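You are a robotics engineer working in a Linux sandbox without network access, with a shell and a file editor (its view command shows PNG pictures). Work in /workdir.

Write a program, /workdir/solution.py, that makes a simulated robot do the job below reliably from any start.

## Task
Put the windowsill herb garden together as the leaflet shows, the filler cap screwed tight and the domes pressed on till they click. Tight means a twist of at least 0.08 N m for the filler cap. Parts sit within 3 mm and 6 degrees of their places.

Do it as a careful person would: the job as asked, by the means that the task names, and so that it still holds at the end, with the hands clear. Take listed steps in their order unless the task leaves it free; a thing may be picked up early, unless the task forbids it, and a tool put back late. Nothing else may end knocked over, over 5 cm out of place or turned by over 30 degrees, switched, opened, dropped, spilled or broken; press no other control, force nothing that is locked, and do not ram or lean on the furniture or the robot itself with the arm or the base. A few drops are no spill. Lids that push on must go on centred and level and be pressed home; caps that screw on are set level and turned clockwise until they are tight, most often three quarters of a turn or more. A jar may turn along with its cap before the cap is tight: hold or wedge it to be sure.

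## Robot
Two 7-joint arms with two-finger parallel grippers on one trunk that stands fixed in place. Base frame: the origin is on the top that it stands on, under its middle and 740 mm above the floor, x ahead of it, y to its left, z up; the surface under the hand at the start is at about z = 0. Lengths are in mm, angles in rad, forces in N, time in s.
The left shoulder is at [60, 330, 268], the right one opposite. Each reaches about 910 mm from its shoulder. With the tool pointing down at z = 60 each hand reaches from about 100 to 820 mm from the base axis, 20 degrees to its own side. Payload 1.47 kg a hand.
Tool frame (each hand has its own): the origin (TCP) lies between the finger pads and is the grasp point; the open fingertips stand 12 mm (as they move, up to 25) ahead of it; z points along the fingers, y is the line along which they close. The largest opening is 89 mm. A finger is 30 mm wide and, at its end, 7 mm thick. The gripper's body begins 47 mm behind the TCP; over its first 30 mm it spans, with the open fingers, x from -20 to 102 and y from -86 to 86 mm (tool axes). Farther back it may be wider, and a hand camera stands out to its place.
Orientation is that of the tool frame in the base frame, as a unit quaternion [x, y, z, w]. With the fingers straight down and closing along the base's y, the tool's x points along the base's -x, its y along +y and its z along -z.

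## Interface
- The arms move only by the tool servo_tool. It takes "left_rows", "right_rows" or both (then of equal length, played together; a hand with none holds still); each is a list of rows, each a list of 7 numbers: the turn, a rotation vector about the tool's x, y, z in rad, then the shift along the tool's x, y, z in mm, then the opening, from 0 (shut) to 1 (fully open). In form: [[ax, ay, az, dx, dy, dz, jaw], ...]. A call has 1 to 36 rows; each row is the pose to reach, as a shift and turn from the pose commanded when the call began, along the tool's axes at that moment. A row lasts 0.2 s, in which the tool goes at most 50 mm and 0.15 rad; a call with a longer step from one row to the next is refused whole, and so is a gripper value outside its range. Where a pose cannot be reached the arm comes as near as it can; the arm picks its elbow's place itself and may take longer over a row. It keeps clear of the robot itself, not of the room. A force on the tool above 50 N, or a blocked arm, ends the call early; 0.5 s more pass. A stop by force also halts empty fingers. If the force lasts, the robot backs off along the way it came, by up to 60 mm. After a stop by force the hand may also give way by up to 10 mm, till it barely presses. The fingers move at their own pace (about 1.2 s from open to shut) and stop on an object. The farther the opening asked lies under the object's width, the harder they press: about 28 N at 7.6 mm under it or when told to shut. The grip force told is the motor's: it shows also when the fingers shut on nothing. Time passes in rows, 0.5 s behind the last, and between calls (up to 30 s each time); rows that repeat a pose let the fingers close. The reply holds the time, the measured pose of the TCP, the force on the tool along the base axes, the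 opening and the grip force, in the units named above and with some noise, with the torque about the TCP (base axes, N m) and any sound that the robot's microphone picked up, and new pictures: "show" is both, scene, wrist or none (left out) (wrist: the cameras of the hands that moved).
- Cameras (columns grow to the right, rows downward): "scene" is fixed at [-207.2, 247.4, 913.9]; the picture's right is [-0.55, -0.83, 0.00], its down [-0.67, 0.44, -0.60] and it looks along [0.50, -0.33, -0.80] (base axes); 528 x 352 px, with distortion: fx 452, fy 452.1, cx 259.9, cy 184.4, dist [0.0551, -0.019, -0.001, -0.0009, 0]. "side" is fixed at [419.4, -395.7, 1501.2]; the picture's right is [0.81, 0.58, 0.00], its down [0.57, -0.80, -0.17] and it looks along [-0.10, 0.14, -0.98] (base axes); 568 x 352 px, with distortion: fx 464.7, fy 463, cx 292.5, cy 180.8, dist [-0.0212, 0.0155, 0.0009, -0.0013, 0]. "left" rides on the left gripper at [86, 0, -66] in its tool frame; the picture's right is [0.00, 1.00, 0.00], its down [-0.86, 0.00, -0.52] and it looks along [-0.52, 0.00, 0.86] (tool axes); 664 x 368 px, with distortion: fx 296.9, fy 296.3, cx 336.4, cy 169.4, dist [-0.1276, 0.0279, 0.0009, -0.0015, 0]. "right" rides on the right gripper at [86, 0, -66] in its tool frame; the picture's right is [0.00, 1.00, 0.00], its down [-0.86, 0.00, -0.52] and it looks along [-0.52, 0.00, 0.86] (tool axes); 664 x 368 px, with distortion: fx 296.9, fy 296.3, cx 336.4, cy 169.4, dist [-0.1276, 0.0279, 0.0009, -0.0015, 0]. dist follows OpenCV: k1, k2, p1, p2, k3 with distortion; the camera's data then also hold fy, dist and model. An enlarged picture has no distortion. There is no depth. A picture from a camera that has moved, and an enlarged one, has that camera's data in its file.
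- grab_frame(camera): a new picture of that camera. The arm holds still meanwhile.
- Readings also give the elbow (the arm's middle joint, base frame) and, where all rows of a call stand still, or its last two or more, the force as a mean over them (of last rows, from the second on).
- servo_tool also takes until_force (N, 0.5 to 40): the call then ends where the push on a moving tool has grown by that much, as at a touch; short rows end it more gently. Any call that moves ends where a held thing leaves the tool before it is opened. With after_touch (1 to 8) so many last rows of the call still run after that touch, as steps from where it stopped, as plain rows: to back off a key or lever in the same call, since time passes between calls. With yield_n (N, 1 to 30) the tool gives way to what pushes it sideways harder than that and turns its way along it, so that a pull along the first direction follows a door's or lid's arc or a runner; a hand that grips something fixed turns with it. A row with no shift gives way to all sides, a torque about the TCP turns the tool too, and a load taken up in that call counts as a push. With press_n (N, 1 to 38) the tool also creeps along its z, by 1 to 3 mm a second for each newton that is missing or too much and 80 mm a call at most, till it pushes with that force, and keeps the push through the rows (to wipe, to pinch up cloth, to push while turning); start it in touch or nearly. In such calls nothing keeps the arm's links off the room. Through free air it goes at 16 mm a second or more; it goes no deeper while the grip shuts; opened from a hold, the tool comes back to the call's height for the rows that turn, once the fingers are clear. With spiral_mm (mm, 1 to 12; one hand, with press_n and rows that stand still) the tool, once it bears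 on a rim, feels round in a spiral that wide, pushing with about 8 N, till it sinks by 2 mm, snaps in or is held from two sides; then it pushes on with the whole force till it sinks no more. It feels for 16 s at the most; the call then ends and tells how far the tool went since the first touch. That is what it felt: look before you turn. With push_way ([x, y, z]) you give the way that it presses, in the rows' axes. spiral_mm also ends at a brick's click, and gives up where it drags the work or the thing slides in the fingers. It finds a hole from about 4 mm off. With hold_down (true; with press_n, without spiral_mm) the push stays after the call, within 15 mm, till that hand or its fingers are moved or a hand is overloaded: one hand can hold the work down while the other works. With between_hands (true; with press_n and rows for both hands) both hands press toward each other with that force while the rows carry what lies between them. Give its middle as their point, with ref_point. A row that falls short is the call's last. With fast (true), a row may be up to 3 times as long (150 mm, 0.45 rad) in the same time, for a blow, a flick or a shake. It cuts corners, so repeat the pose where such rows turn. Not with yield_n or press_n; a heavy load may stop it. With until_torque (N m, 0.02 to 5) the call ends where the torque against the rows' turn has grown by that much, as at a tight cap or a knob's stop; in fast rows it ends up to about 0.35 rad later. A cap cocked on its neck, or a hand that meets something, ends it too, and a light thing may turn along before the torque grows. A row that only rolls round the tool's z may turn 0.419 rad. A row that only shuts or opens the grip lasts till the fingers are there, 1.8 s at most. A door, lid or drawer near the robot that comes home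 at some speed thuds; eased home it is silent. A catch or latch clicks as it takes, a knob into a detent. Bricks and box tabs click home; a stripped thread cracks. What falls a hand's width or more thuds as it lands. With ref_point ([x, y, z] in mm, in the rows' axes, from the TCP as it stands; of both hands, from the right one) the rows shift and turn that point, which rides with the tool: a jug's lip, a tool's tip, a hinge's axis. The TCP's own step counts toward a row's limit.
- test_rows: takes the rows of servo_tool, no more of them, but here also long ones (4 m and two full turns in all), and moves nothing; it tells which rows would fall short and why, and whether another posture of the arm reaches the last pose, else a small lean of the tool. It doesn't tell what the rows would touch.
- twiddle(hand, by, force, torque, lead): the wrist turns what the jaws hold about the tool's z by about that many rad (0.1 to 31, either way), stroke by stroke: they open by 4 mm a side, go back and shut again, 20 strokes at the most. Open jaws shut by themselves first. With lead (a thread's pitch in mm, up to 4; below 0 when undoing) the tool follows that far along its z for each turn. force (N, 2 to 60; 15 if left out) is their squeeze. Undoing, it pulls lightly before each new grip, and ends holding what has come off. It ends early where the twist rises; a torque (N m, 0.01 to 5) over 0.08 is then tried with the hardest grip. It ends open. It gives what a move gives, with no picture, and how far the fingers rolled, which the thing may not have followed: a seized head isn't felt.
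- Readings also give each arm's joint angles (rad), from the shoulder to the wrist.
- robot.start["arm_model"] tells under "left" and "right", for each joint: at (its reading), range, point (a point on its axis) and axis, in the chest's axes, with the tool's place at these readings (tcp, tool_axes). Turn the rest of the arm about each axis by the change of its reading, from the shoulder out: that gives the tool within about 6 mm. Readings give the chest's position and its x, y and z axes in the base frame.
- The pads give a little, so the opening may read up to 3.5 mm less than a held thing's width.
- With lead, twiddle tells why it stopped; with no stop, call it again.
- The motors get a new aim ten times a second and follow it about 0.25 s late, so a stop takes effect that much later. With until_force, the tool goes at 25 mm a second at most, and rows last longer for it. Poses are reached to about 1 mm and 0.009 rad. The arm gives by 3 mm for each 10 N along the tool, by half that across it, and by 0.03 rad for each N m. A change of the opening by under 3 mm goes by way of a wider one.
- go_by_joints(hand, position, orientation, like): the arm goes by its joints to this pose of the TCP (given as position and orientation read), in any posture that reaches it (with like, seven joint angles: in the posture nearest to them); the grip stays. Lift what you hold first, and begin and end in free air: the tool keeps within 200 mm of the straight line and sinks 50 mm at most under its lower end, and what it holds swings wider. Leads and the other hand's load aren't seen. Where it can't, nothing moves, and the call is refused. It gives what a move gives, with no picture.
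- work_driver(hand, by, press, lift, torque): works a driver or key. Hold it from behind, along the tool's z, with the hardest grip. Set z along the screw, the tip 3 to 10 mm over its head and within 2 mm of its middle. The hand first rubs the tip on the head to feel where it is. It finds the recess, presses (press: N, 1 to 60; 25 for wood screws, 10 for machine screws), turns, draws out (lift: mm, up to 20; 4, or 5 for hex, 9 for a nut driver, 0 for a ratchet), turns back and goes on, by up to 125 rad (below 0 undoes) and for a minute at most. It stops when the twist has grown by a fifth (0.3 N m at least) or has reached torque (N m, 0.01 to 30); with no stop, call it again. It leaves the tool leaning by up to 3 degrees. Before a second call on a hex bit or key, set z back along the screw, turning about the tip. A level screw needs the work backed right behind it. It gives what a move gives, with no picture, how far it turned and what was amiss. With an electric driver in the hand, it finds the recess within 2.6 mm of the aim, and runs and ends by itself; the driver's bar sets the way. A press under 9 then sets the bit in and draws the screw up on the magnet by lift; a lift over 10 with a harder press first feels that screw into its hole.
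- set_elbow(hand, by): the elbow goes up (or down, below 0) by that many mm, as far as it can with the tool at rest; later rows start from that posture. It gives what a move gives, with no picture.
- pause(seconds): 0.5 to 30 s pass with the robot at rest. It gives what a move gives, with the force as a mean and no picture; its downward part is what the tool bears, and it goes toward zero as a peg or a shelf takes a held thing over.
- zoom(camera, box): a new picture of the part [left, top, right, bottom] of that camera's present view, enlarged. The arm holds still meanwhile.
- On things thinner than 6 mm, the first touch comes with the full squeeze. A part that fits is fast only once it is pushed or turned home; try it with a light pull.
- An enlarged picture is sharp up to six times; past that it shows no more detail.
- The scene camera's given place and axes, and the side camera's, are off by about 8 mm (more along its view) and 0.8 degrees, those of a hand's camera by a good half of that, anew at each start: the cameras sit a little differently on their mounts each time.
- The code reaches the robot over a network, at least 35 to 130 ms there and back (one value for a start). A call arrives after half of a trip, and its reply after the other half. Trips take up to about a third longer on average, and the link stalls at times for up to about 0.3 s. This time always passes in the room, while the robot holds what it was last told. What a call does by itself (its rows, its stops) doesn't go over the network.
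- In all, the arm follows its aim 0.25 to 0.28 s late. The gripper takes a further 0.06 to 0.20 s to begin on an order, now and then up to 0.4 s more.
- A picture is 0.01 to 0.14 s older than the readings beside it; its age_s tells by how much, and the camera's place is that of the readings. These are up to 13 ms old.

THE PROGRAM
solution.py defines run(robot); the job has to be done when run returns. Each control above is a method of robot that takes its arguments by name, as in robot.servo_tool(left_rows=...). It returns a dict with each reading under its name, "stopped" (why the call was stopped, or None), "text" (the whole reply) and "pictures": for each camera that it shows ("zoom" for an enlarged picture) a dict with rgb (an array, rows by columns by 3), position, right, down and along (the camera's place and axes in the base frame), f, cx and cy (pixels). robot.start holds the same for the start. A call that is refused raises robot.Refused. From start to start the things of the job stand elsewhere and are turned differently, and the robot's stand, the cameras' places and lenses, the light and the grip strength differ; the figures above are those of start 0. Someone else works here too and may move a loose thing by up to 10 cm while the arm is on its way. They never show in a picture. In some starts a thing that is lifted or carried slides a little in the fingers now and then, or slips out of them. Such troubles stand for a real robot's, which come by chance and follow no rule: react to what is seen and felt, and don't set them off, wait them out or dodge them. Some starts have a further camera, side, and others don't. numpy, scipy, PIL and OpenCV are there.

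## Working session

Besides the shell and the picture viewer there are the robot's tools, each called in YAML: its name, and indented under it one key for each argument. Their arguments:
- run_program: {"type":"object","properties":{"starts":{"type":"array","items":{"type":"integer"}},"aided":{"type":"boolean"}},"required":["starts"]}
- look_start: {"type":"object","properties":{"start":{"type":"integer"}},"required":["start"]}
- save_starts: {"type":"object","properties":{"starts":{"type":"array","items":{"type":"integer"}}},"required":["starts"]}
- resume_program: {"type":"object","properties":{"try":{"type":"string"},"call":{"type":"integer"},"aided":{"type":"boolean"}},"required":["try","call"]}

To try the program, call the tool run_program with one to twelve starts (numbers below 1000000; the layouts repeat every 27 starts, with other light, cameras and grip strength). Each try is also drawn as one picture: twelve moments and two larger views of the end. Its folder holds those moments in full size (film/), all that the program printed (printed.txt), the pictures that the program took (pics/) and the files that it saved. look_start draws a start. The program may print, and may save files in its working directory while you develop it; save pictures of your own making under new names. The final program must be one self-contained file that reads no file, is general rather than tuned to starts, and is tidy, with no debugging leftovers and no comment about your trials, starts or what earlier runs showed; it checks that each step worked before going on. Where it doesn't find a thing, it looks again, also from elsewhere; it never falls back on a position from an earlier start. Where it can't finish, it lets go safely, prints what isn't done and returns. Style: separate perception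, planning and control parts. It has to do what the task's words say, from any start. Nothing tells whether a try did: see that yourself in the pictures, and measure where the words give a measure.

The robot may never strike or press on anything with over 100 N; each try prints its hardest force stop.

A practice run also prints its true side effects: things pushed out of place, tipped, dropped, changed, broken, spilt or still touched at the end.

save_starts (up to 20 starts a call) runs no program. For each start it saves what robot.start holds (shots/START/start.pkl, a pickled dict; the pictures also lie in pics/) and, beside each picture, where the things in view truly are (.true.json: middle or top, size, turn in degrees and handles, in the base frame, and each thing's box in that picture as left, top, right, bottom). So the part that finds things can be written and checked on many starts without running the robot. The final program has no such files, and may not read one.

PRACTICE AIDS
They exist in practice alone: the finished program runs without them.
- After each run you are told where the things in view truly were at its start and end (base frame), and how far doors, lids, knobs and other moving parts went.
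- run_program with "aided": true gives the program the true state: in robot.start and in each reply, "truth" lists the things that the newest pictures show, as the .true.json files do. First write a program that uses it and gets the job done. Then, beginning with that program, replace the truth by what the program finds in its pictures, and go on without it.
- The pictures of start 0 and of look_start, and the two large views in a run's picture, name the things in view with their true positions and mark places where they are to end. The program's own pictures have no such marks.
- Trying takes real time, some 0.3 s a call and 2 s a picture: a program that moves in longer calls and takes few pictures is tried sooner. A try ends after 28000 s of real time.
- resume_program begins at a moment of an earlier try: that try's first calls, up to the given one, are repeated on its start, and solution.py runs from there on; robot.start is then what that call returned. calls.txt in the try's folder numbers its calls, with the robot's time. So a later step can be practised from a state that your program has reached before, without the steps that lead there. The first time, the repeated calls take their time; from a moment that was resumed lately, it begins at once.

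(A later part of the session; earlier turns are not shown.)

View /workdir/tmp/a.png

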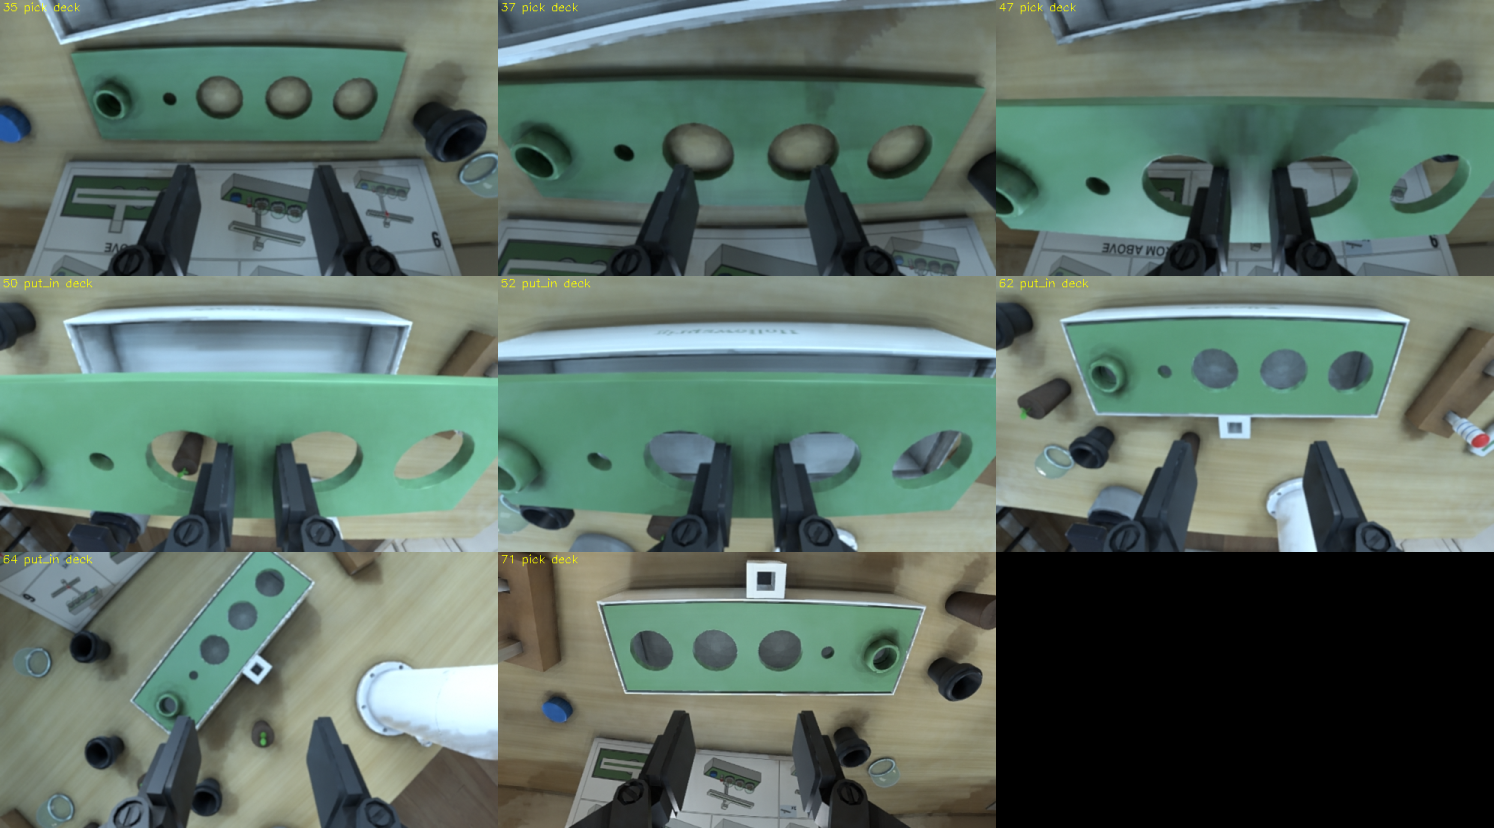

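```bash
cd /workdir && wc -l src/*.py && cat src/a_head.py src/b_kit.py
```

```text
  107 src/a_head.py
  142 src/b_kit.py
  295 src/c_camera.py
  286 src/d_eyes.py
  148 src/e_arm.py
  389 src/f_planner.py
  164 src/g_control.py
  257 src/h_job.py
 1788 total
"""Puts the windowsill herb garden together with two arms and their hand cameras.

The file has five parts: geometry, the kit, perception, planning and control.
Lengths are in mm and angles in rad; a pose is a 4 x 4 matrix in the base frame.
"""
import copy
from collections import namedtuple
from dataclasses import dataclass, field
from functools import cached_property

import cv2
import numpy as np
from scipy import ndimage
from scipy.spatial.transform import Rotation

HANDS = ("left", "right")


def other_hand(hand):
    return HANDS[1 - HANDS.index(hand)]


class Setback(Exception):
    """A step didn't work; the part in question is looked for and tried again."""


# ======================================================================================
# Geometry
# ======================================================================================

def wrap(angle):
    return (angle + np.pi) % (2 * np.pi) - np.pi


def unit(v):
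    return v / np.maximum(np.linalg.norm(v, axis=-1, keepdims=True), 1e-9)


def _axis_turn(angle, i, j):
    angle = np.asarray(angle, float)
    m = np.broadcast_to(np.eye(3), angle.shape + (3, 3)).copy()
    m[..., i, i] = m[..., j, j] = np.cos(angle)
    m[..., j, i] = np.sin(angle)
    m[..., i, j] = -np.sin(angle)
    return m


def rot_y(angle):
    return _axis_turn(angle, 2, 0)


def rot_z(angle):
    return _axis_turn(angle, 0, 1)


def make_pose(point=(0, 0, 0), turn=np.eye(3)):
    pose = np.eye(4)
    pose[:3, :3], pose[:3, 3] = turn, point
    return pose


def flat_pose(x, y, z=0.0, yaw=0.0):
    return make_pose((x, y, z), rot_z(yaw))


def twist_pose(twist):
    """The pose for a rotation vector followed by a shift, six numbers in all."""
    return make_pose(twist[3:], Rotation.from_rotvec(twist[:3]).as_matrix())


def twist_of(pose):
    return np.r_[Rotation.from_matrix(pose[:3, :3]).as_rotvec(), pose[:3, 3]]


def tool_pose(point, heading, lean=0.0):
    """Fingers down, the camera on the side `heading`, the fingers leaning toward that side."""
    return make_pose(point, rot_z(heading) @ np.diag([1.0, -1.0, -1.0]) @ rot_y(lean))


def inverse(pose):
    return make_pose(-pose[:3, :3].T @ pose[:3, 3], pose[:3, :3].T)


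def apply(pose, points):
    return np.asarray(points, float) @ pose[:3, :3].T + pose[:3, 3]


def raised(pose, height):
    return make_pose((0, 0, height)) @ pose


def backed(pose, way):
    """A tool pose drawn back along its fingers."""
    return pose @ make_pose((0, 0, -way))


def yaw_of(pose):
    return float(np.arctan2(pose[1, 0], pose[0, 0]))


def tilt_of(pose):
    return float(np.arccos(np.clip(pose[2, 2], -1, 1)))


def distance(a, b):
    """The level distance between two poses."""
    return float(np.linalg.norm(a[:2, 3] - b[:2, 3]))


# ======================================================================================
# The kit
# ======================================================================================

@dataclass(frozen=True)
class Solid:
    """An upright block or drum in its thing's frame, whose origin is at the thing's foot."""
    x: float
    y: float
    half_x: float
    half_y: float
    low: float
    high: float
    round: bool
    taper: float = 0.0      # by how much a drum's radius is less at its lower end

    def radius(self, z):
        return self.half_x - self.taper * np.clip((self.high - z) / max(self.high - self.low, 1e-6), 0, 1)

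    def halves(self, z):
        return np.array([self.radius(z), self.radius(z) + self.half_y - self.half_x, 0])

    def distance(self, points):
        """From points (..., 3) to the solid; below 0 inside it."""
        dx, dy, z = points[..., 0] - self.x, points[..., 1] - self.y, points[..., 2]
        if self.round:
            beside = np.hypot(dx, dy) - self.radius(z)
        else:
            dx, dy = np.abs(dx) - self.half_x, np.abs(dy) - self.half_y
            beside = np.hypot(np.maximum(dx, 0), np.maximum(dy, 0)) + np.minimum(np.maximum(dx, dy), 0)
        above = np.maximum(z - self.high, self.low - z)
        return np.hypot(np.maximum(beside, 0), np.maximum(above, 0)) + np.minimum(np.maximum(beside, above), 0)

    def crossed(self, starts, ends):
        """Which of the lines from starts (n, 3) to ends (n, 3) go through the solid."""
        starts, ways = starts - [self.x, self.y, 0], ends - starts + 1e-9
        a = ([-self.half_x, -self.half_y, self.low] - starts) / ways
        b = ([self.half_x, self.half_y, self.high] - starts) / ways
        enter, leave = np.maximum(np.minimum(a, b).max(1), 0), np.minimum(np.maximum(a, b).min(1), 1)
        hit = enter < leave
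        if self.round and hit.any():
            nearest = -(starts * ways)[:, :2].sum(1) / (ways[:, :2] ** 2).sum(1)
            points = starts + np.array([enter, np.clip(nearest, enter, leave), leave])[..., None] * ways
            hit &= (np.hypot(points[..., 0], points[..., 1]) < self.radius(points[..., 2])).any(0)
        return hit


def block(length, width, low, high, x=0.0, y=0.0):
    return Solid(x, y, length / 2, width / 2, low, high, False)


def drum(radius, low, high, x=0.0, taper=0.0):
    return Solid(x, 0.0, radius, radius, low, high, True, taper)


@dataclass(frozen=True)
class Grip:
    """Where the TCP goes in the part's frame, the part's width there and the sides the camera may take."""
    point: tuple
    width: float
    opening: float
    headings: tuple = (0.0,)


@dataclass(frozen=True, eq=False)
class Kind:
    name: str
    solids: tuple
    grip: Grip = None
    turns: int = 1      # in how many turns about its upright axis it looks alike; 0 for any
    clear: bool = False     # it hides nothing

    @property
    def height(self):
        return max(solid.high for solid in self.solids)


@dataclass(eq=False)
class Thing:
    kind: Kind
    pose: np.ndarray
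    step: object = None     # the leaflet's step that it fulfils, once it is put in
    lost: bool = False      # it isn't where the pose says

    def distance(self, points):
        local = apply(inverse(self.pose), points)
        return np.min([solid.distance(local) for solid in self.kind.solids], 0)

    def crossed(self, starts, ends):
        to_local = inverse(self.pose)
        starts, ends = apply(to_local, starts), apply(to_local, ends)
        return np.any([solid.crossed(starts, ends) for solid in self.kind.solids], 0)


POT_HOLES = (16.0, -46.0, -108.0)
GAUGE_HOLE, NECK, SOCKET = 62.0, 115.0, 64.0
HOLDER_HOLE, HOLDER_FLOOR = 35.0, 5.0
ACROSS = (np.pi / 2, -np.pi / 2)

TANK = Kind("tank", (block(300, 100, 0, 60), block(32, 28, 0, 60, y=SOCKET)))
HOLDER = Kind("holder", (block(130, 60, 0, 33),), turns=2)
DECK = Kind("deck", (block(291, 91, 0, 8), drum(15, 8, 20, x=NECK)),
            Grip((-15, 0, 25.5), 19.6, 55, ACROSS))
CAP = Kind("filler cap", (drum(19.4, 0.2, 15.5),), Grip((0, 0, 27.5), 38.6, 58), turns=0)
GAUGE = Kind("water gauge", (drum(6.1, 3.5, 46), drum(9, 46, 77.6), drum(5.8, 77.6, 80.4, taper=-3.2)),
             Grip((0, 0, 84), 17.8, 38), turns=0)
BASKET = Kind("basket", (drum(20.5, 0, 34, taper=3.3), drum(25.8, 34, 44), drum(21, 44, 49)),
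              Grip((0, 0, 57.5), 50.8, 68), turns=0)
PLUG = Kind("plug", (drum(17.1, 0, 52.3, taper=3.8), drum(8, 58, 66)), Grip((0, 0, 69), 33.6, 52), turns=0)
DOME = Kind("dome", (drum(25, 0, 37),), Grip((0, 0, 30), 50.0, 68), turns=0, clear=True)
POST = Kind("lamp post", (block(14, 14, 2, 168), block(11.4, 11.4, 168, 170)),
            Grip((0, 0, 157), 14.1, 36), turns=4)
BAR = Kind("lamp bar", (block(259, 35.3, 3.4, 12.4), block(24.4, 36, 1.1, 11.1, y=34),
                        block(24, 24, 0, 26, y=SOCKET)), Grip((0, SOCKET, 29), 24.2, 46, ACROSS))

KIT = {TANK: 1, HOLDER: 1, DECK: 1, CAP: 1, GAUGE: 1, BASKET: 3, PLUG: 3, DOME: 3, POST: 1, BAR: 1}


@dataclass(frozen=True, eq=False)
class Step:
    """A part, its pose on the part of an earlier step, and how far above that it first meets the others."""
    kind: Kind
    base: object
    seat: np.ndarray
    depth: float


def leaflet_steps():
    tank = Step(TANK, None, np.eye(4), 0)
    deck = Step(DECK, tank, flat_pose(0, 0, 52), 8)
    baskets = [Step(BASKET, deck, flat_pose(x, 0, -26), 34) for x in POT_HOLES]
    post = Step(POST, tank, flat_pose(0, SOCKET, 25), 35)
    return [tank, deck, Step(CAP, deck, flat_pose(NECK, 0, 8), 12),
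            Step(GAUGE, deck, flat_pose(GAUGE_HOLE, 0, -38), 46), *baskets,
            *(Step(PLUG, basket, flat_pose(0, 0, 3), 46) for basket in baskets),
            *(Step(DOME, basket, flat_pose(0, 0, 44), 6) for basket in baskets),
            post, Step(BAR, post, flat_pose(0, -SOCKET, 148), 22)]


STEPS = leaflet_steps()
```

```bash
cd /workdir && cat src/c_camera.py
```

```text
# ======================================================================================
# Perception: pictures and the edges that things show in them
# ======================================================================================

CAMERA_TILT = 0.5435
CAMERA_IN_TOOL = make_pose((86.5, 0, -67.1), rot_y(-CAMERA_TILT) @ rot_z(np.pi / 2))

# A tone weighs red, green and blue, each taken relative to the table's. It is high on the material it names.
GREEN, BLUE, RED = (-2.5, 3.3, -0.8), (-0.8, 0.0, 0.8), (1.5, -1.5, 0.0)
PALE, DARK, BROWN, WARM = (-0.9, 0.0, 1.8), (-0.6, -0.6, 0.0), (2.0, -4.0, 0.0), (3.0, -1.0, -1.2)
MIRROR = (0.0, 0.0, 0.0)    # bare metal has no tone of its own: any change of colour may be its edge


@dataclass(eq=False)
class Camera:
    """What is learnt about a hand's camera: how it really sits on its mount, and the table's colour in it."""
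    error: np.ndarray = field(default_factory=lambda: np.eye(4))
    table: np.ndarray = None


def gripper(gap):
    """The fingers and their links, a little oversize, as a kind whose frame is the tool's."""
    tip, solids = fingertip(gap), []
    for side in (-1, 1):
        solids += [block(34, thick, tip - back, tip - front, y=side * (gap / 2 + inner + thick / 2))
                   for inner, thick, front, back in ((-1, 11, -2, 20), (-1, 18, 12, 55), (5, 40, 36, 100))]
    return Kind("gripper", tuple(solids))


class Picture:
    """A hand camera's picture, placed by the TCP's reading so that sight and motion agree."""

    def __init__(self, camera, data, tcp, gap):
        self.camera, self.rgb = camera, data["rgb"]
        turn = Rotation.from_matrix(np.c_[data["right"], data["down"], data["along"]]).as_matrix()
        self.tool = make_pose(tcp, turn @ CAMERA_IN_TOOL[:3, :3].T)
        self.focus, self.centre = np.array([data["f"], data["fy"]]), np.array([data["cx"], data["cy"]])
        self.bend = data["dist"]
        self.gripper = Thing(gripper(gap), self.tool)

    @property
    def pose(self):
        return self.tool @ CAMERA_IN_TOOL @ self.camera.error

    @cached_property
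    def colours(self):
        return cv2.GaussianBlur((self.rgb / self.camera.table).astype(np.float32), (0, 0), 0.7)

    @cached_property
    def light(self):
        return cv2.GaussianBlur(self.colours[..., 1], (0, 0), 4) + 0.15

    def project(self, points):
        """The pixels of points (..., 3) in the base frame; those behind the camera fall far outside."""
        local = apply(inverse(self.pose), points)
        x, y = (local[..., :2] / np.maximum(local[..., 2:], 1e-3)).clip(-9, 9).T
        (k1, k2, p1, p2, k3), r2 = self.bend, x * x + y * y
        scale = 1 + r2 * (k1 + r2 * (k2 + r2 * k3)) + 2 * (p1 * y + p2 * x)
        return np.array([x * scale + p2 * r2, y * scale + p1 * r2]).T * self.focus + self.centre

    @property
    def eye(self):
        return self.pose[:3, 3]

    def contains(self, pixels, margin=3):
        return ((pixels > margin) & (pixels < np.array(self.rgb.shape[1::-1]) - 1 - margin)).all(-1)


def sample(image, pixels):
    """An image's values at pixels (n, m, 2)."""
    return cv2.remap(image, pixels.astype(np.float32), None, cv2.INTER_LINEAR, borderMode=cv2.BORDER_REPLICATE)


Curve = namedtuple("Curve", "points first second tones painted")
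Curve.__doc__ = """Points on a thing where a tone falls off. At an edge of its body, first and second are the normals
of the faces that meet there; on a painted face, they are its normal and the way out of the paint."""


def _rim(solid, z):
    """Points round a solid at a height, and the level normals there."""
    if solid.round:
        angles = np.linspace(0, 2 * np.pi, int(20 + 1.2 * solid.half_x), endpoint=False)
        normals = rot_z(angles)[:, :, 0]
        return solid.radius(z) * normals + [solid.x, solid.y, z], normals
    half, points, normals = solid.halves(z), [], []
    for normal in np.array([[1, 0, 0], [0, 1, 0], [-1, 0, 0], [0, -1, 0]]):
        side = half * np.abs(normal[[1, 0, 2]])
        count = int(side.max() / 4) + 4
        points.append(half * normal + np.outer((np.arange(count) + 1) / (count + 1) * 2 - 1, side))
        normals.append(np.tile(normal, (count, 1)))
    return np.vstack(points) + [solid.x, solid.y, z], np.vstack(normals).astype(float)


def _curve(points, first, second, tone, painted):
    return Curve(*(np.broadcast_to(v, points.shape) for v in (points, first, second, tone)),
                 np.full(len(points), painted))


def joined(curves):
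    return Curve(*(np.concatenate(parts) for parts in zip(*curves)))


def paint(solid, tone, inside=True):
    """The border of a solid's top, where the tone lies inside it, or else outside."""
    points, normals = _rim(solid, solid.high)
    return _curve(points, [0.0, 0, 1], normals if inside else -normals, tone, True)


def outline(solid, tone, ends=(-1, 1)):
    """The edges of a solid that may be its silhouette; ends tells which of its rims count."""
    slant, curves = [0, 0, -solid.taper / (solid.high - solid.low)], []
    for end in ends:
        points, normals = _rim(solid, solid.high if end > 0 else solid.low)
        curves.append(_curve(points, [0.0, 0, end], unit(normals + slant), tone, False))
    for z in np.linspace(solid.low, solid.high, int((solid.high - solid.low) / 5) + 2)[1:-1]:
        if solid.round:
            points, normals = _rim(solid, z)
            sides = [unit(normals @ rot_z(way * np.pi / len(points)) + slant) for way in (-1, 1)]
        else:
            corners = np.array([[1, 1, 0], [1, -1, 0], [-1, 1, 0], [-1, -1, 0]], float)
            points = corners * solid.halves(z) + [solid.x, solid.y, z]
            sides = [corners * [1, 0, 0], corners * [0, 1, 0]]
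        curves.append(_curve(points, *sides, tone, False))
    return joined(curves)


def body(kind, tone):
    return joined([outline(solid, tone) for solid in kind.solids])


def finger_pad(side):
    """The far edge and the tip of an open finger's pad."""
    y, along = side * 44.6, np.linspace(0, 1, 16)[:, None]
    edges = (([-14.9, y, 7], [0, 0, -28], [-1.0, 0, 0]), ([-11, y, 10.7], [22, 0, 0], [0, 0, 1.0]))
    return joined([_curve(start + along * way, [0.0, -side, 0], out, DARK, True) for start, way, out in edges])


FINGERS = Kind("open fingers", ())
LOOKS = {kind: joined(curves) for kind, curves in {
    FINGERS: [finger_pad(-1), finger_pad(1)],
    TANK: [body(TANK, PALE), paint(block(14.7, 14.7, 0, 60, y=SOCKET), DARK)],
    HOLDER: [body(HOLDER, BROWN)],
    DECK: [paint(DECK.solids[0], GREEN), paint(drum(6.2, 0, 8, x=GAUGE_HOLE), GREEN, False)]
    + [paint(drum(21, 0, 8, x=x), GREEN, False) for x in POT_HOLES],
    CAP: [body(CAP, BLUE)],
    GAUGE: [outline(drum(6.1, 0, 3.5, taper=2.9), PALE, [-1]), outline(GAUGE.solids[0], PALE, [-1]),
            outline(drum(9, 46, 73), PALE, [-1]), outline(drum(9, 73, 77.6), RED, [1]),
            outline(GAUGE.solids[2], RED, [1])],
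    BASKET: [body(BASKET, DARK)],
    PLUG: [outline(PLUG.solids[0], DARK)],
    DOME: [paint(drum(25.8, 0, 4.1), PALE), paint(drum(22.4, 0, 4.1), PALE, False)],
    POST: [outline(POST.solids[0], MIRROR), paint(POST.solids[1], MIRROR)],
    BAR: [body(BAR, PALE), paint(block(240, 7.7, 0, 14.2), GREEN)]}.items()}
SEATED_LOOKS = {**LOOKS, PLUG: outline(PLUG.solids[0], WARM, [1])}    # against its basket, a plug isn't dark


class Edges:
    """The points of a thing's edges that a picture should show, given what may hide them."""

    def __init__(self, picture, thing, hiding=()):
        self.picture, self.thing = picture, thing
        look, turn, eye = (SEATED_LOOKS if thing.step else LOOKS)[thing.kind], thing.pose[:3, :3], picture.eye
        points, first, second = apply(thing.pose, look.points), look.first @ turn.T, look.second @ turn.T
        sight = unit(points - eye)
        facing = (first * sight).sum(1)
        keep = np.flatnonzero(np.where(look.painted, facing < -0.2, facing * (second * sight).sum(1) < 0)
                              & picture.contains(picture.project(points)))
        points, first, second, sight, painted = (v[keep] for v in (points, first, second, sight, look.painted))
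        along = unit(np.cross(first, second))
        out = unit(np.cross(along, sight))
        out *= np.sign((out * (second + first * ~painted[:, None])).sum(1))[:, None]
        beside = points + np.where(painted[:, None], 0.8 * first, 0.006 * out * np.linalg.norm(
            points - eye, axis=1, keepdims=True))
        hidden = ~painted & thing.crossed(beside, beside + 300 * sight)
        for other in hiding:
            if len(keep) and not other.kind.clear:
                hidden |= other.crossed(beside if other is thing else points - 2 * sight, eye[None])
        self.index = keep[~hidden]
        self.local, self.tones = look.points[self.index], look.tones[self.index]
        self.along, self.out = along[~hidden], out[~hidden]
        self.update()

    def __len__(self):
        return len(self.local)

    def update(self):
        """Projects the points anew: their pixels, how these move with the points, and the outward normals."""
        self.points = apply(self.thing.pose, self.local)
        pixels = self.picture.project(self.points[:, None] + np.vstack([np.zeros(3), 0.1 * np.eye(3)]))
        self.pixels, self.rates = pixels[:, 0], (pixels[:, 1:] - pixels[:, :1]) / 0.1
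        normals = unit(np.einsum("ni,nij->nj", self.along, self.rates))[:, ::-1] * [1, -1]
        self.normals = normals * np.sign(np.einsum("ni,nij,nj->n", self.out, self.rates, normals))[:, None]

    def strength(self, pixels):
        """How sharply each point's tone falls off outward at pixels (n, m, 2); about 1 at a clear edge."""
        inner, outer = (sample(self.picture.colours, pixels + way * self.normals[:, None]) for way in (-0.75, 0.75))
        fall = np.where(self.tones.any(1)[:, None], np.einsum("nmc,nc->nm", inner - outer, self.tones),
                        np.linalg.norm(inner - outer, axis=-1))
        return 2 * fall / sample(self.picture.light, self.pixels[:, None])

    def measure(self, reach):
        """How many pixels outward of each point its edge lies, and whether there is one within reach."""
        steps = np.arange(-reach - 0.5, reach + 0.6, 0.5)
        profile = self.strength(self.pixels[:, None] + steps[:, None] * self.normals[:, None])
        before, here, after = profile[:, :-2], profile[:, 1:-1], profile[:, 2:]
        worth = np.where((here >= before) & (here > after) & (here > 0.15), here, 0)
        best = np.argmax(np.sqrt(worth) * np.exp(-0.5 * (steps[1:-1] / reach) ** 2), axis=1)
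        before, here, after, worth = (v[np.arange(len(best)), best] for v in (before, here, after, worth))
        return steps[best + 1] + 0.25 * (after - before) / np.maximum(2 * here - before - after, 1e-6), worth > 0

    def twist_rates(self, frame):
        """How the pixels (n, 6, 2) move when the thing turns about and shifts along a frame's axes."""
        axes = frame[:3, :3].T
        moves = np.concatenate([np.cross(axes, self.points[:, None] - frame[:3, 3]),
                                np.broadcast_to(axes, (len(self), 3, 3))], 1)
        return moves @ self.rates


class Unknown:
    """Things that move as one, or a camera on its mount, and how far off they may be in each of six ways."""

    def __init__(self, spread, things=(), frame=None, camera=None):
        self.spread, self.things, self.camera = np.maximum(spread, 1e-6), things, camera
        self.frame = things[0].pose if things and frame is None else frame
        self.twist = np.zeros(6)

    def shift(self, twist):
        self.twist += twist
        if self.camera:
            self.camera.error = self.camera.error @ twist_pose(twist)
        else:
            motion = self.frame @ twist_pose(twist) @ inverse(self.frame)
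            for thing in self.things:
                thing.pose = motion @ thing.pose
            self.frame = motion @ self.frame

    def edges(self, pictures, others):
        if self.camera:
            return [Edges(picture, Thing(FINGERS, picture.tool)) for picture in pictures
                    if picture.camera is self.camera]
        return edges_of(self.things, pictures, others)

    def rates(self, edges):
        if edges.picture.camera is self.camera:
            return -edges.twist_rates(edges.picture.pose)
        return edges.twist_rates(self.frame) if edges.thing in self.things else None


def edges_of(things, pictures, others):
    found = (Edges(picture, thing, {picture.gripper, thing, *others}) for picture in pictures for thing in things)
    return [edges for edges in found if len(edges) > 3]


def search(unknown, pictures, others, twists):
    """Moves an unknown by that one of the twists (m, 6) which puts most of its edges on edges of the pictures."""
    score = -0.5 * ((twists / unknown.spread) ** 2).sum(1)
    for edges in unknown.edges(pictures, others):
        pixels = edges.pixels[:, None] + twists @ unknown.rates(edges)
        score = score + (edges.strength(pixels).clip(0, 0.7) * edges.picture.contains(pixels)).sum(0)
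    unknown.shift(twists[np.argmax(score)])


def adjust(unknowns, pictures, others, reaches=(4, 3, 2, 1.5)):
    """Fits the unknowns to the pictures' edges by robust least squares."""
    spread = np.concatenate([unknown.spread for unknown in unknowns])
    for turn, reach in enumerate(reaches):
        if turn % 2 == 0:
            seen = [edges for unknown in unknowns for edges in unknown.edges(pictures, others)]
        rates, offsets = [np.zeros((0, len(spread)))], [np.zeros(0)]
        for edges in seen:
            edges.update()
            offset, found = edges.measure(reach)
            rate = [np.zeros((len(edges), 6)) if part is None else np.einsum("nij,nj->ni", part, edges.normals)
                    for part in (unknown.rates(edges) for unknown in unknowns)]
            rates.append(np.hstack(rate)[found] * spread)
            offsets.append(offset[found])
        rates, offsets = np.vstack(rates), np.concatenate(offsets)
        gone, step = np.concatenate([unknown.twist for unknown in unknowns]) / spread, np.zeros(len(spread))
        for width in np.geomspace(reach, reach / 4, 4):
            weighted = rates.T / (1 + ((offsets - rates @ step) / width) ** 2)
            step = np.linalg.solve(weighted @ rates + np.eye(len(spread)), weighted @ offsets - gone)
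        for unknown, twist in zip(unknowns, (step * spread).reshape(-1, 6)):
            unknown.shift(twist)


def support(things, pictures, others):
    """The share of the things' edge points that the pictures bear out, and how many points there are."""
    hits = [np.zeros(0)]
    for edges in edges_of(things, pictures, others):
        offset, found = edges.measure(2)
        hits.append(found & (np.abs(offset) < 1.2))
    hits = np.concatenate(hits)
    return hits.sum() / max(len(hits), 1), len(hits)
```

```bash
cd /workdir && cat src/d_eyes.py
```

```text
# ======================================================================================
# Perception: the table from above, and finding things on it
# ======================================================================================

CELL = 4.0
MAP_CORNER = np.array([-180.0, -1080.0])
MAP_SHAPE = (240, 540)
MAP_LEVELS = np.array([25.0, 50, 80, 110, 150, 190, 230, 280])
# The share of a thing's edges that has to show for it to count as found, where that isn't the usual 0.55.
LEAST_SUPPORT = {DECK: 0.72, BAR: 0.6, CAP: 0.45, GAUGE: 0.42, HOLDER: 0.37}
# How far a seated part may turn about and shift along its axes.
PLAY = {**dict.fromkeys((CAP, GAUGE, BASKET, PLUG, DOME), (0, 0, 0, 0.6, 0.6, 0.4)),
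        TANK: (0, 0, 0.002, 0.3, 0.3, 0), DECK: (0, 0, 0.002, 0.4, 0.4, 0.2), POST: (0.008, 0.008, 0, 0.3, 0.3, 0.3),
        BAR: (0.04, 0.02, 0.02, 0.6, 0.6, 2)}


def cell_centres():
    points = np.zeros(MAP_SHAPE + (3,))
    points[..., :2] = MAP_CORNER + CELL * np.stack(np.indices(MAP_SHAPE), -1)
    return points


class TopView:
    """A picture laid flat on the map of the table."""

    def __init__(self, picture):
        self.eye, points = picture.eye, cell_centres()
        pixels = picture.project(points)
        self.colours, self.seen = sample(picture.colours, pixels), picture.contains(pixels)
        self.rough = sample(ndimage.morphological_gradient(np.log(picture.colours[..., 1] + 0.1), 5), pixels)
        self.seen[self.seen] = ~picture.gripper.crossed(points[self.seen], self.eye[None])

    def lifted(self, layer, height):
        """A layer of the map as it would be if all that the picture shows lay at this height."""
        scale = self.eye[2] / max(self.eye[2] - height, 1)
        row, column = (1 - scale) * (self.eye[:2] - MAP_CORNER) / CELL
        return cv2.warpAffine(layer.astype(np.float32), np.array([[scale, 0, column], [0, scale, row]]),
                              MAP_SHAPE[::-1], flags=cv2.INTER_LINEAR | cv2.WARP_INVERSE_MAP)

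    def tone(self, tone):
        """By how much each cell has more of a tone than the table."""
        more = self.colours @ np.float32(tone) / (self.colours.mean(-1) + 0.15) - sum(tone) / 1.15
        return more.clip(0, 0.6) * self.seen


def tone_map(views, height, tone):
    total = sum(view.lifted(view.tone(tone), height) for view in views)
    return total / np.maximum(sum(view.lifted(view.seen, height) for view in views), 1)


def border_filter(points, normals):
    """A filter for the map that answers to a fall along the normals at these points."""
    half = int(np.abs(points).max() / CELL) + 4
    bins = [CELL * (np.arange(-half, half + 2) - 0.5)] * 2
    inner, outer = (np.histogram2d(*(points + way * normals).T, bins)[0] for way in (-3, 3))
    return cv2.GaussianBlur(inner - outer, (0, 0), 0.6).astype(np.float32)


def proposals(kind, views, count, base=0.0):
    """Upright poses at which the borders of a kind's top faces stand out in the views, the best first."""
    look = paint(drum(5, 0, 62), GREEN) if kind is PLUG else LOOKS[kind]    # a plug's sprout shows best
    top = look.first[:, 2] == 1
    points, normals = look.points[top], unit(look.second[top, :2])
    faces, face_of = np.unique(np.c_[points[:, 2], look.tones[top]], axis=0, return_inverse=True)
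    maps = [tone_map(views, base + height, tone) for height, *tone in faces]
    best, best_yaw = np.zeros(MAP_SHAPE), np.zeros(MAP_SHAPE)
    for yaw in np.arange(0, 2 * np.pi / kind.turns, 0.07) if kind.turns else [0.0]:
        turn = rot_z(yaw)[:2, :2].T
        score = sum(cv2.filter2D(layer, -1, border_filter(points[face_of == i, :2] @ turn,
                                                          normals[face_of == i] @ turn))
                    for i, layer in enumerate(maps))
        best_yaw[score > best] = yaw
        best = np.maximum(best, score)
    cells = np.argwhere((best == ndimage.maximum_filter(best, 7)) & (best > 0.3 * best.max()))
    cells = cells[np.argsort(-best[tuple(cells.T)])[:count]]
    return [flat_pose(*(MAP_CORNER + CELL * cell), base, best_yaw[tuple(cell)]) for cell in cells]


def twist_grid(*ranges):
    """All twists made of one value from each of six ranges."""
    return np.stack(np.meshgrid(*ranges), -1).reshape(-1, 6).astype(float)


def span(half, step):
    return np.arange(-half, half + step / 2, step)


def on_table(things, reach):
    """The unknown for things that may have slid by `reach` and turned about as much at their ends."""
    kind = things[0].kind
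    return Unknown([0, 0, reach / (kind.solids[0].half_x + 50) * (kind.turns > 0), reach, reach, 0], things)


def track_down(things, pictures, others, reach):
    """Fits things that stand within `reach` of where they are thought to be."""
    unknown = on_table(things, reach)
    turn = unknown.spread[2]
    search(unknown, pictures, others, twist_grid(0, 0, span(turn, turn / 4) if things[0].kind.turns else 0,
                                                 span(reach, reach / 8), span(reach, reach / 8), 0))
    adjust([unknown], pictures, others, (3, 2, 1.5, 1.5))


def overlap(thing, other):
    """Whether two things would stand in the same place."""
    return any((b.distance(apply(a.pose, LOOKS[a.kind].points * [0.8, 0.8, 0.1] + [0, 0, 4])) < 0).any()
               for a, b in ((thing, other), (other, thing)))


def calibrate_on_fingers(camera, pictures):
    unknown = Unknown([0.007, 0.007, 0.007, 5, 5, 8], camera=camera)
    search(unknown, pictures, (), twist_grid(0, 0, 0, span(12, 1), span(12, 1), span(21, 1.5)))
    adjust([unknown], pictures, (), (8, 6, 4, 2))
    return unknown


def fitted(kind, poses, pictures, known):
    """Things fitted at these poses and the share of their edges that the pictures bear out, the best first."""
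    found = []
    for pose in poses:
        thing = Thing(kind, pose)
        if not any(overlap(thing, other) for other in known):
            track_down([thing], pictures, known, 6)
            share, count = support([thing], pictures, known)
            found.append((share * count / (count + 10), thing))
    return sorted(found, key=lambda entry: -entry[0])


def find(kind, poses, pictures, known, count=1):
    """Up to `count` things of a kind that stand near some of these poses, clear of the known things."""
    found = []
    for share, thing in fitted(kind, poses, pictures, known):
        if share > LEAST_SUPPORT.get(kind, 0.55) and not any(overlap(thing, other) for other in found):
            found.append(thing)
    return found[:count]


def find_kit(pictures):
    views, things = [TopView(picture) for picture in pictures], []
    for kind in (DECK, TANK, BAR, CAP, BASKET, PLUG, DOME):
        things += find(kind, proposals(kind, views, 6 + KIT[kind]), pictures, things, KIT[kind])
    for gauge in find(GAUGE, proposals(GAUGE, views, 6, HOLDER_FLOOR), pictures, things):
        around = [flat_pose(*gauge.pose[:2, 3], 0, yaw) @ flat_pose(HOLDER_HOLE, 0)
                  for yaw in np.arange(0, 2 * np.pi, 0.1)]
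        around.sort(key=lambda pose: -support([Thing(HOLDER, pose)], pictures, [gauge, *things])[0])
        for holder in find(HOLDER, around[:4], pictures, things):
            post = Thing(POST, holder.pose @ flat_pose(HOLDER_HOLE, 0, HOLDER_FLOOR))
            things += [gauge, holder, post]
    return things


def table_colour(hand, pictures):
    points = SHOULDER[hand] * [1, 1, 0] + twist_grid(0, 0, 0, np.arange(90, 390, 8), span(300, 8), 0)[:, 3:]
    colours = []
    for picture in pictures:
        pixels = picture.project(points)
        columns, rows = pixels[picture.contains(pixels) & ~picture.gripper.crossed(points, picture.eye[None])].T
        colours.append(picture.rgb[rows.astype(int), columns.astype(int)])
    return np.median(np.vstack(colours), 0)


def large_areas(mask, least):
    areas = ndimage.label(mask)[0]
    return mask & (np.bincount(areas.ravel())[areas] >= least)


def open_ground(view, things):
    """Where a view shows the kit or the bare table, and where it shows these or something like the floor."""
    points, shade = cell_centres(), np.log(cv2.blur(view.colours, (2, 2)) + 0.02)
    kit = np.zeros(MAP_SHAPE, bool)
    kit[view.seen] = np.any([thing.crossed(points[view.seen], view.eye[None]) for thing in things], 0)
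    kit = ndimage.binary_dilation(kit, iterations=3)
    front = view.seen & ~kit & (np.abs(points[..., 0] - 170) < 170) & (shade[..., 1] > -0.7)
    red, green, blue = np.moveaxis(shade - (np.median(shade[front], 0) if front.any() else 0), -1, 0)
    smooth = view.rough < 0.2
    table = kit | smooth & (np.abs(blue - red + 0.04) < 0.18) & (red - green < 0.09) & (green > -1.1)
    floor = smooth & (blue - red < 0.14) & (red - green > 0.03) & (green < -0.3)
    return [large_areas(ndimage.binary_opening(mask & view.seen, np.ones((7, 7))), 700)
            for mask in (table, table | floor)]


def stranger_heights(pictures, things):
    """How high anything but the kit may stand on each cell: up to the lowest level that a view sees through."""
    heights, points = np.full(MAP_SHAPE, MAP_LEVELS[-1]), cell_centres()
    for view in map(TopView, pictures):
        table, ground = open_ground(view, things)
        for level in np.r_[0, MAP_LEVELS[:-1]]:
            heights[(view.lifted(table if level < 50 else ground, level) > 0.5) & (heights > level)] = level
    for foot, radius in ((SHOULDER["left"], 95), (SHOULDER["right"], 95), (np.zeros(3), 70)):
        heights[np.linalg.norm((points - foot)[..., :2], axis=-1) < radius] = 0    # the robot itself
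    heights[points[..., 0] < 0] = 0
    return ndimage.grey_opening(heights * large_areas(heights > 0, 120), 3)


def bears_out(thing, pictures, others):
    """Whether the pictures show a thing at its pose."""
    share, count = support([thing], pictures, others)
    return count >= 10 and share > LEAST_SUPPORT.get(thing.kind, 0.55) - 0.1


class Eyes:
    """Keeps the room's things where the pictures show them."""

    def __init__(self, room):
        self.room = room
        self.cameras = {hand: Camera() for hand in HANDS}

    def take_stock(self, pictures):
        """Calibrates the cameras, finds the kit and maps all else; gives the kinds of which some are missing."""
        mounts = []
        for hand, camera in self.cameras.items():
            own = [picture for picture in pictures if picture.camera is camera]
            if not own:
                return list(KIT)
            camera.error = np.eye(4)
            if camera.table is None:
                camera.table = table_colour(hand, own)
            mounts.append(calibrate_on_fingers(camera, own))
        things = find_kit(pictures)
        missing = [kind for kind, count in KIT.items() if sum(thing.kind is kind for thing in things) < count]
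        if not missing:
            adjust(mounts + [on_table([thing], 3) for thing in things], pictures, things, (4, 3, 2, 2, 1.5, 1.5))
            self.room.furnish(things, stranger_heights(pictures, things))
        return missing

    def locate(self, thing, picture, reach):
        """Fits a loose part that should stand within `reach` of its pose."""
        pose = thing.pose
        track_down([thing], [picture], self.room.things, reach)
        if not bears_out(thing, [picture], self.room.things):
            thing.pose, thing.lost = pose, True
            raise Setback(f"the {thing.kind.name} isn't where it was")

    def find_again(self, thing, pictures):
        """Looks for a lost part, or for the garden by its tank, all over the pictures."""
        group = self.room.garden() if thing.step else [thing]
        lead = next((member for member in group if member.kind is DECK), thing)
        others = [other for other in self.room.things if other not in group and not other.lost]
        base = lead.pose[2, 3] if lead.step else 0.0
        poses = proposals(lead.kind, [TopView(picture) for picture in pictures], 8, base)
        for found in find(lead.kind, poses, pictures, others):
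            motion = found.pose @ inverse(lead.pose)
            for member in group:
                member.pose, member.lost = motion @ member.pose, False

    def locate_garden(self, picture):
        """Fits all that is put together so far as one piece."""
        garden = self.room.garden()
        poses = [thing.pose for thing in garden]
        track_down(garden, [picture], self.room.things, 4)
        if support(garden, [picture], self.room.things)[0] < 0.4:
            for thing, pose in zip(garden, poses):
                thing.pose = pose
            garden[0].lost = True
            raise Setback("the tank isn't where it was")

    def seat(self, step, picture):
        """Where a step's part has to go, measured on the very part that is to bear it."""
        self.locate_garden(picture)
        base = self.room.part_of(step.base)
        adjust([Unknown(PLAY[base.kind], [base])], [picture], self.room.things, (2, 1.5))
        return self.room.seat_of(step)

    def held(self, thing, picture):
        """Fits the part in the fingers, which may have slid or turned between them."""
        pads, pose, fits = picture.tool @ make_pose((0, 0, 18)), thing.pose, []
        for slid in (False, True):
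            thing.pose = pose
            unknown = Unknown([0.004, 0.1, 0.006, 4, 0.2, 10] if slid else [0.004, 0.008, 0.006, 0.5, 0.2, 0.6],
                              [thing], pads)
            for size in (1, 0.3) if slid else ():
                search(unknown, [picture], self.room.things,
                       size * twist_grid(0, span(0.3, 0.03), 0, span(8, 1), 0, span(24, 1.5)))
            adjust([unknown], [picture], self.room.things, (3, 2, 1.5, 1.5))
            fits.append((support([thing], [picture], self.room.things)[0], thing.pose))
        (kept, pose), (slid, slid_pose) = fits
        thing.pose = slid_pose if slid > max(kept + 0.12, 0.55) else pose

    def is_seated(self, thing, pictures):
        """Whether a part that was just put in shows in its seat."""
        seat = thing.pose = self.room.seat_of(thing.step)
        adjust([Unknown(PLAY[thing.kind], [thing])], pictures, self.room.things, (3, 2, 1.5, 1.5))
        off = twist_of(inverse(seat) @ thing.pose)
        return (bears_out(thing, pictures, self.room.things)
                and np.linalg.norm(off[3:]) < 3 and np.linalg.norm(off[:3]) < 0.09)
```

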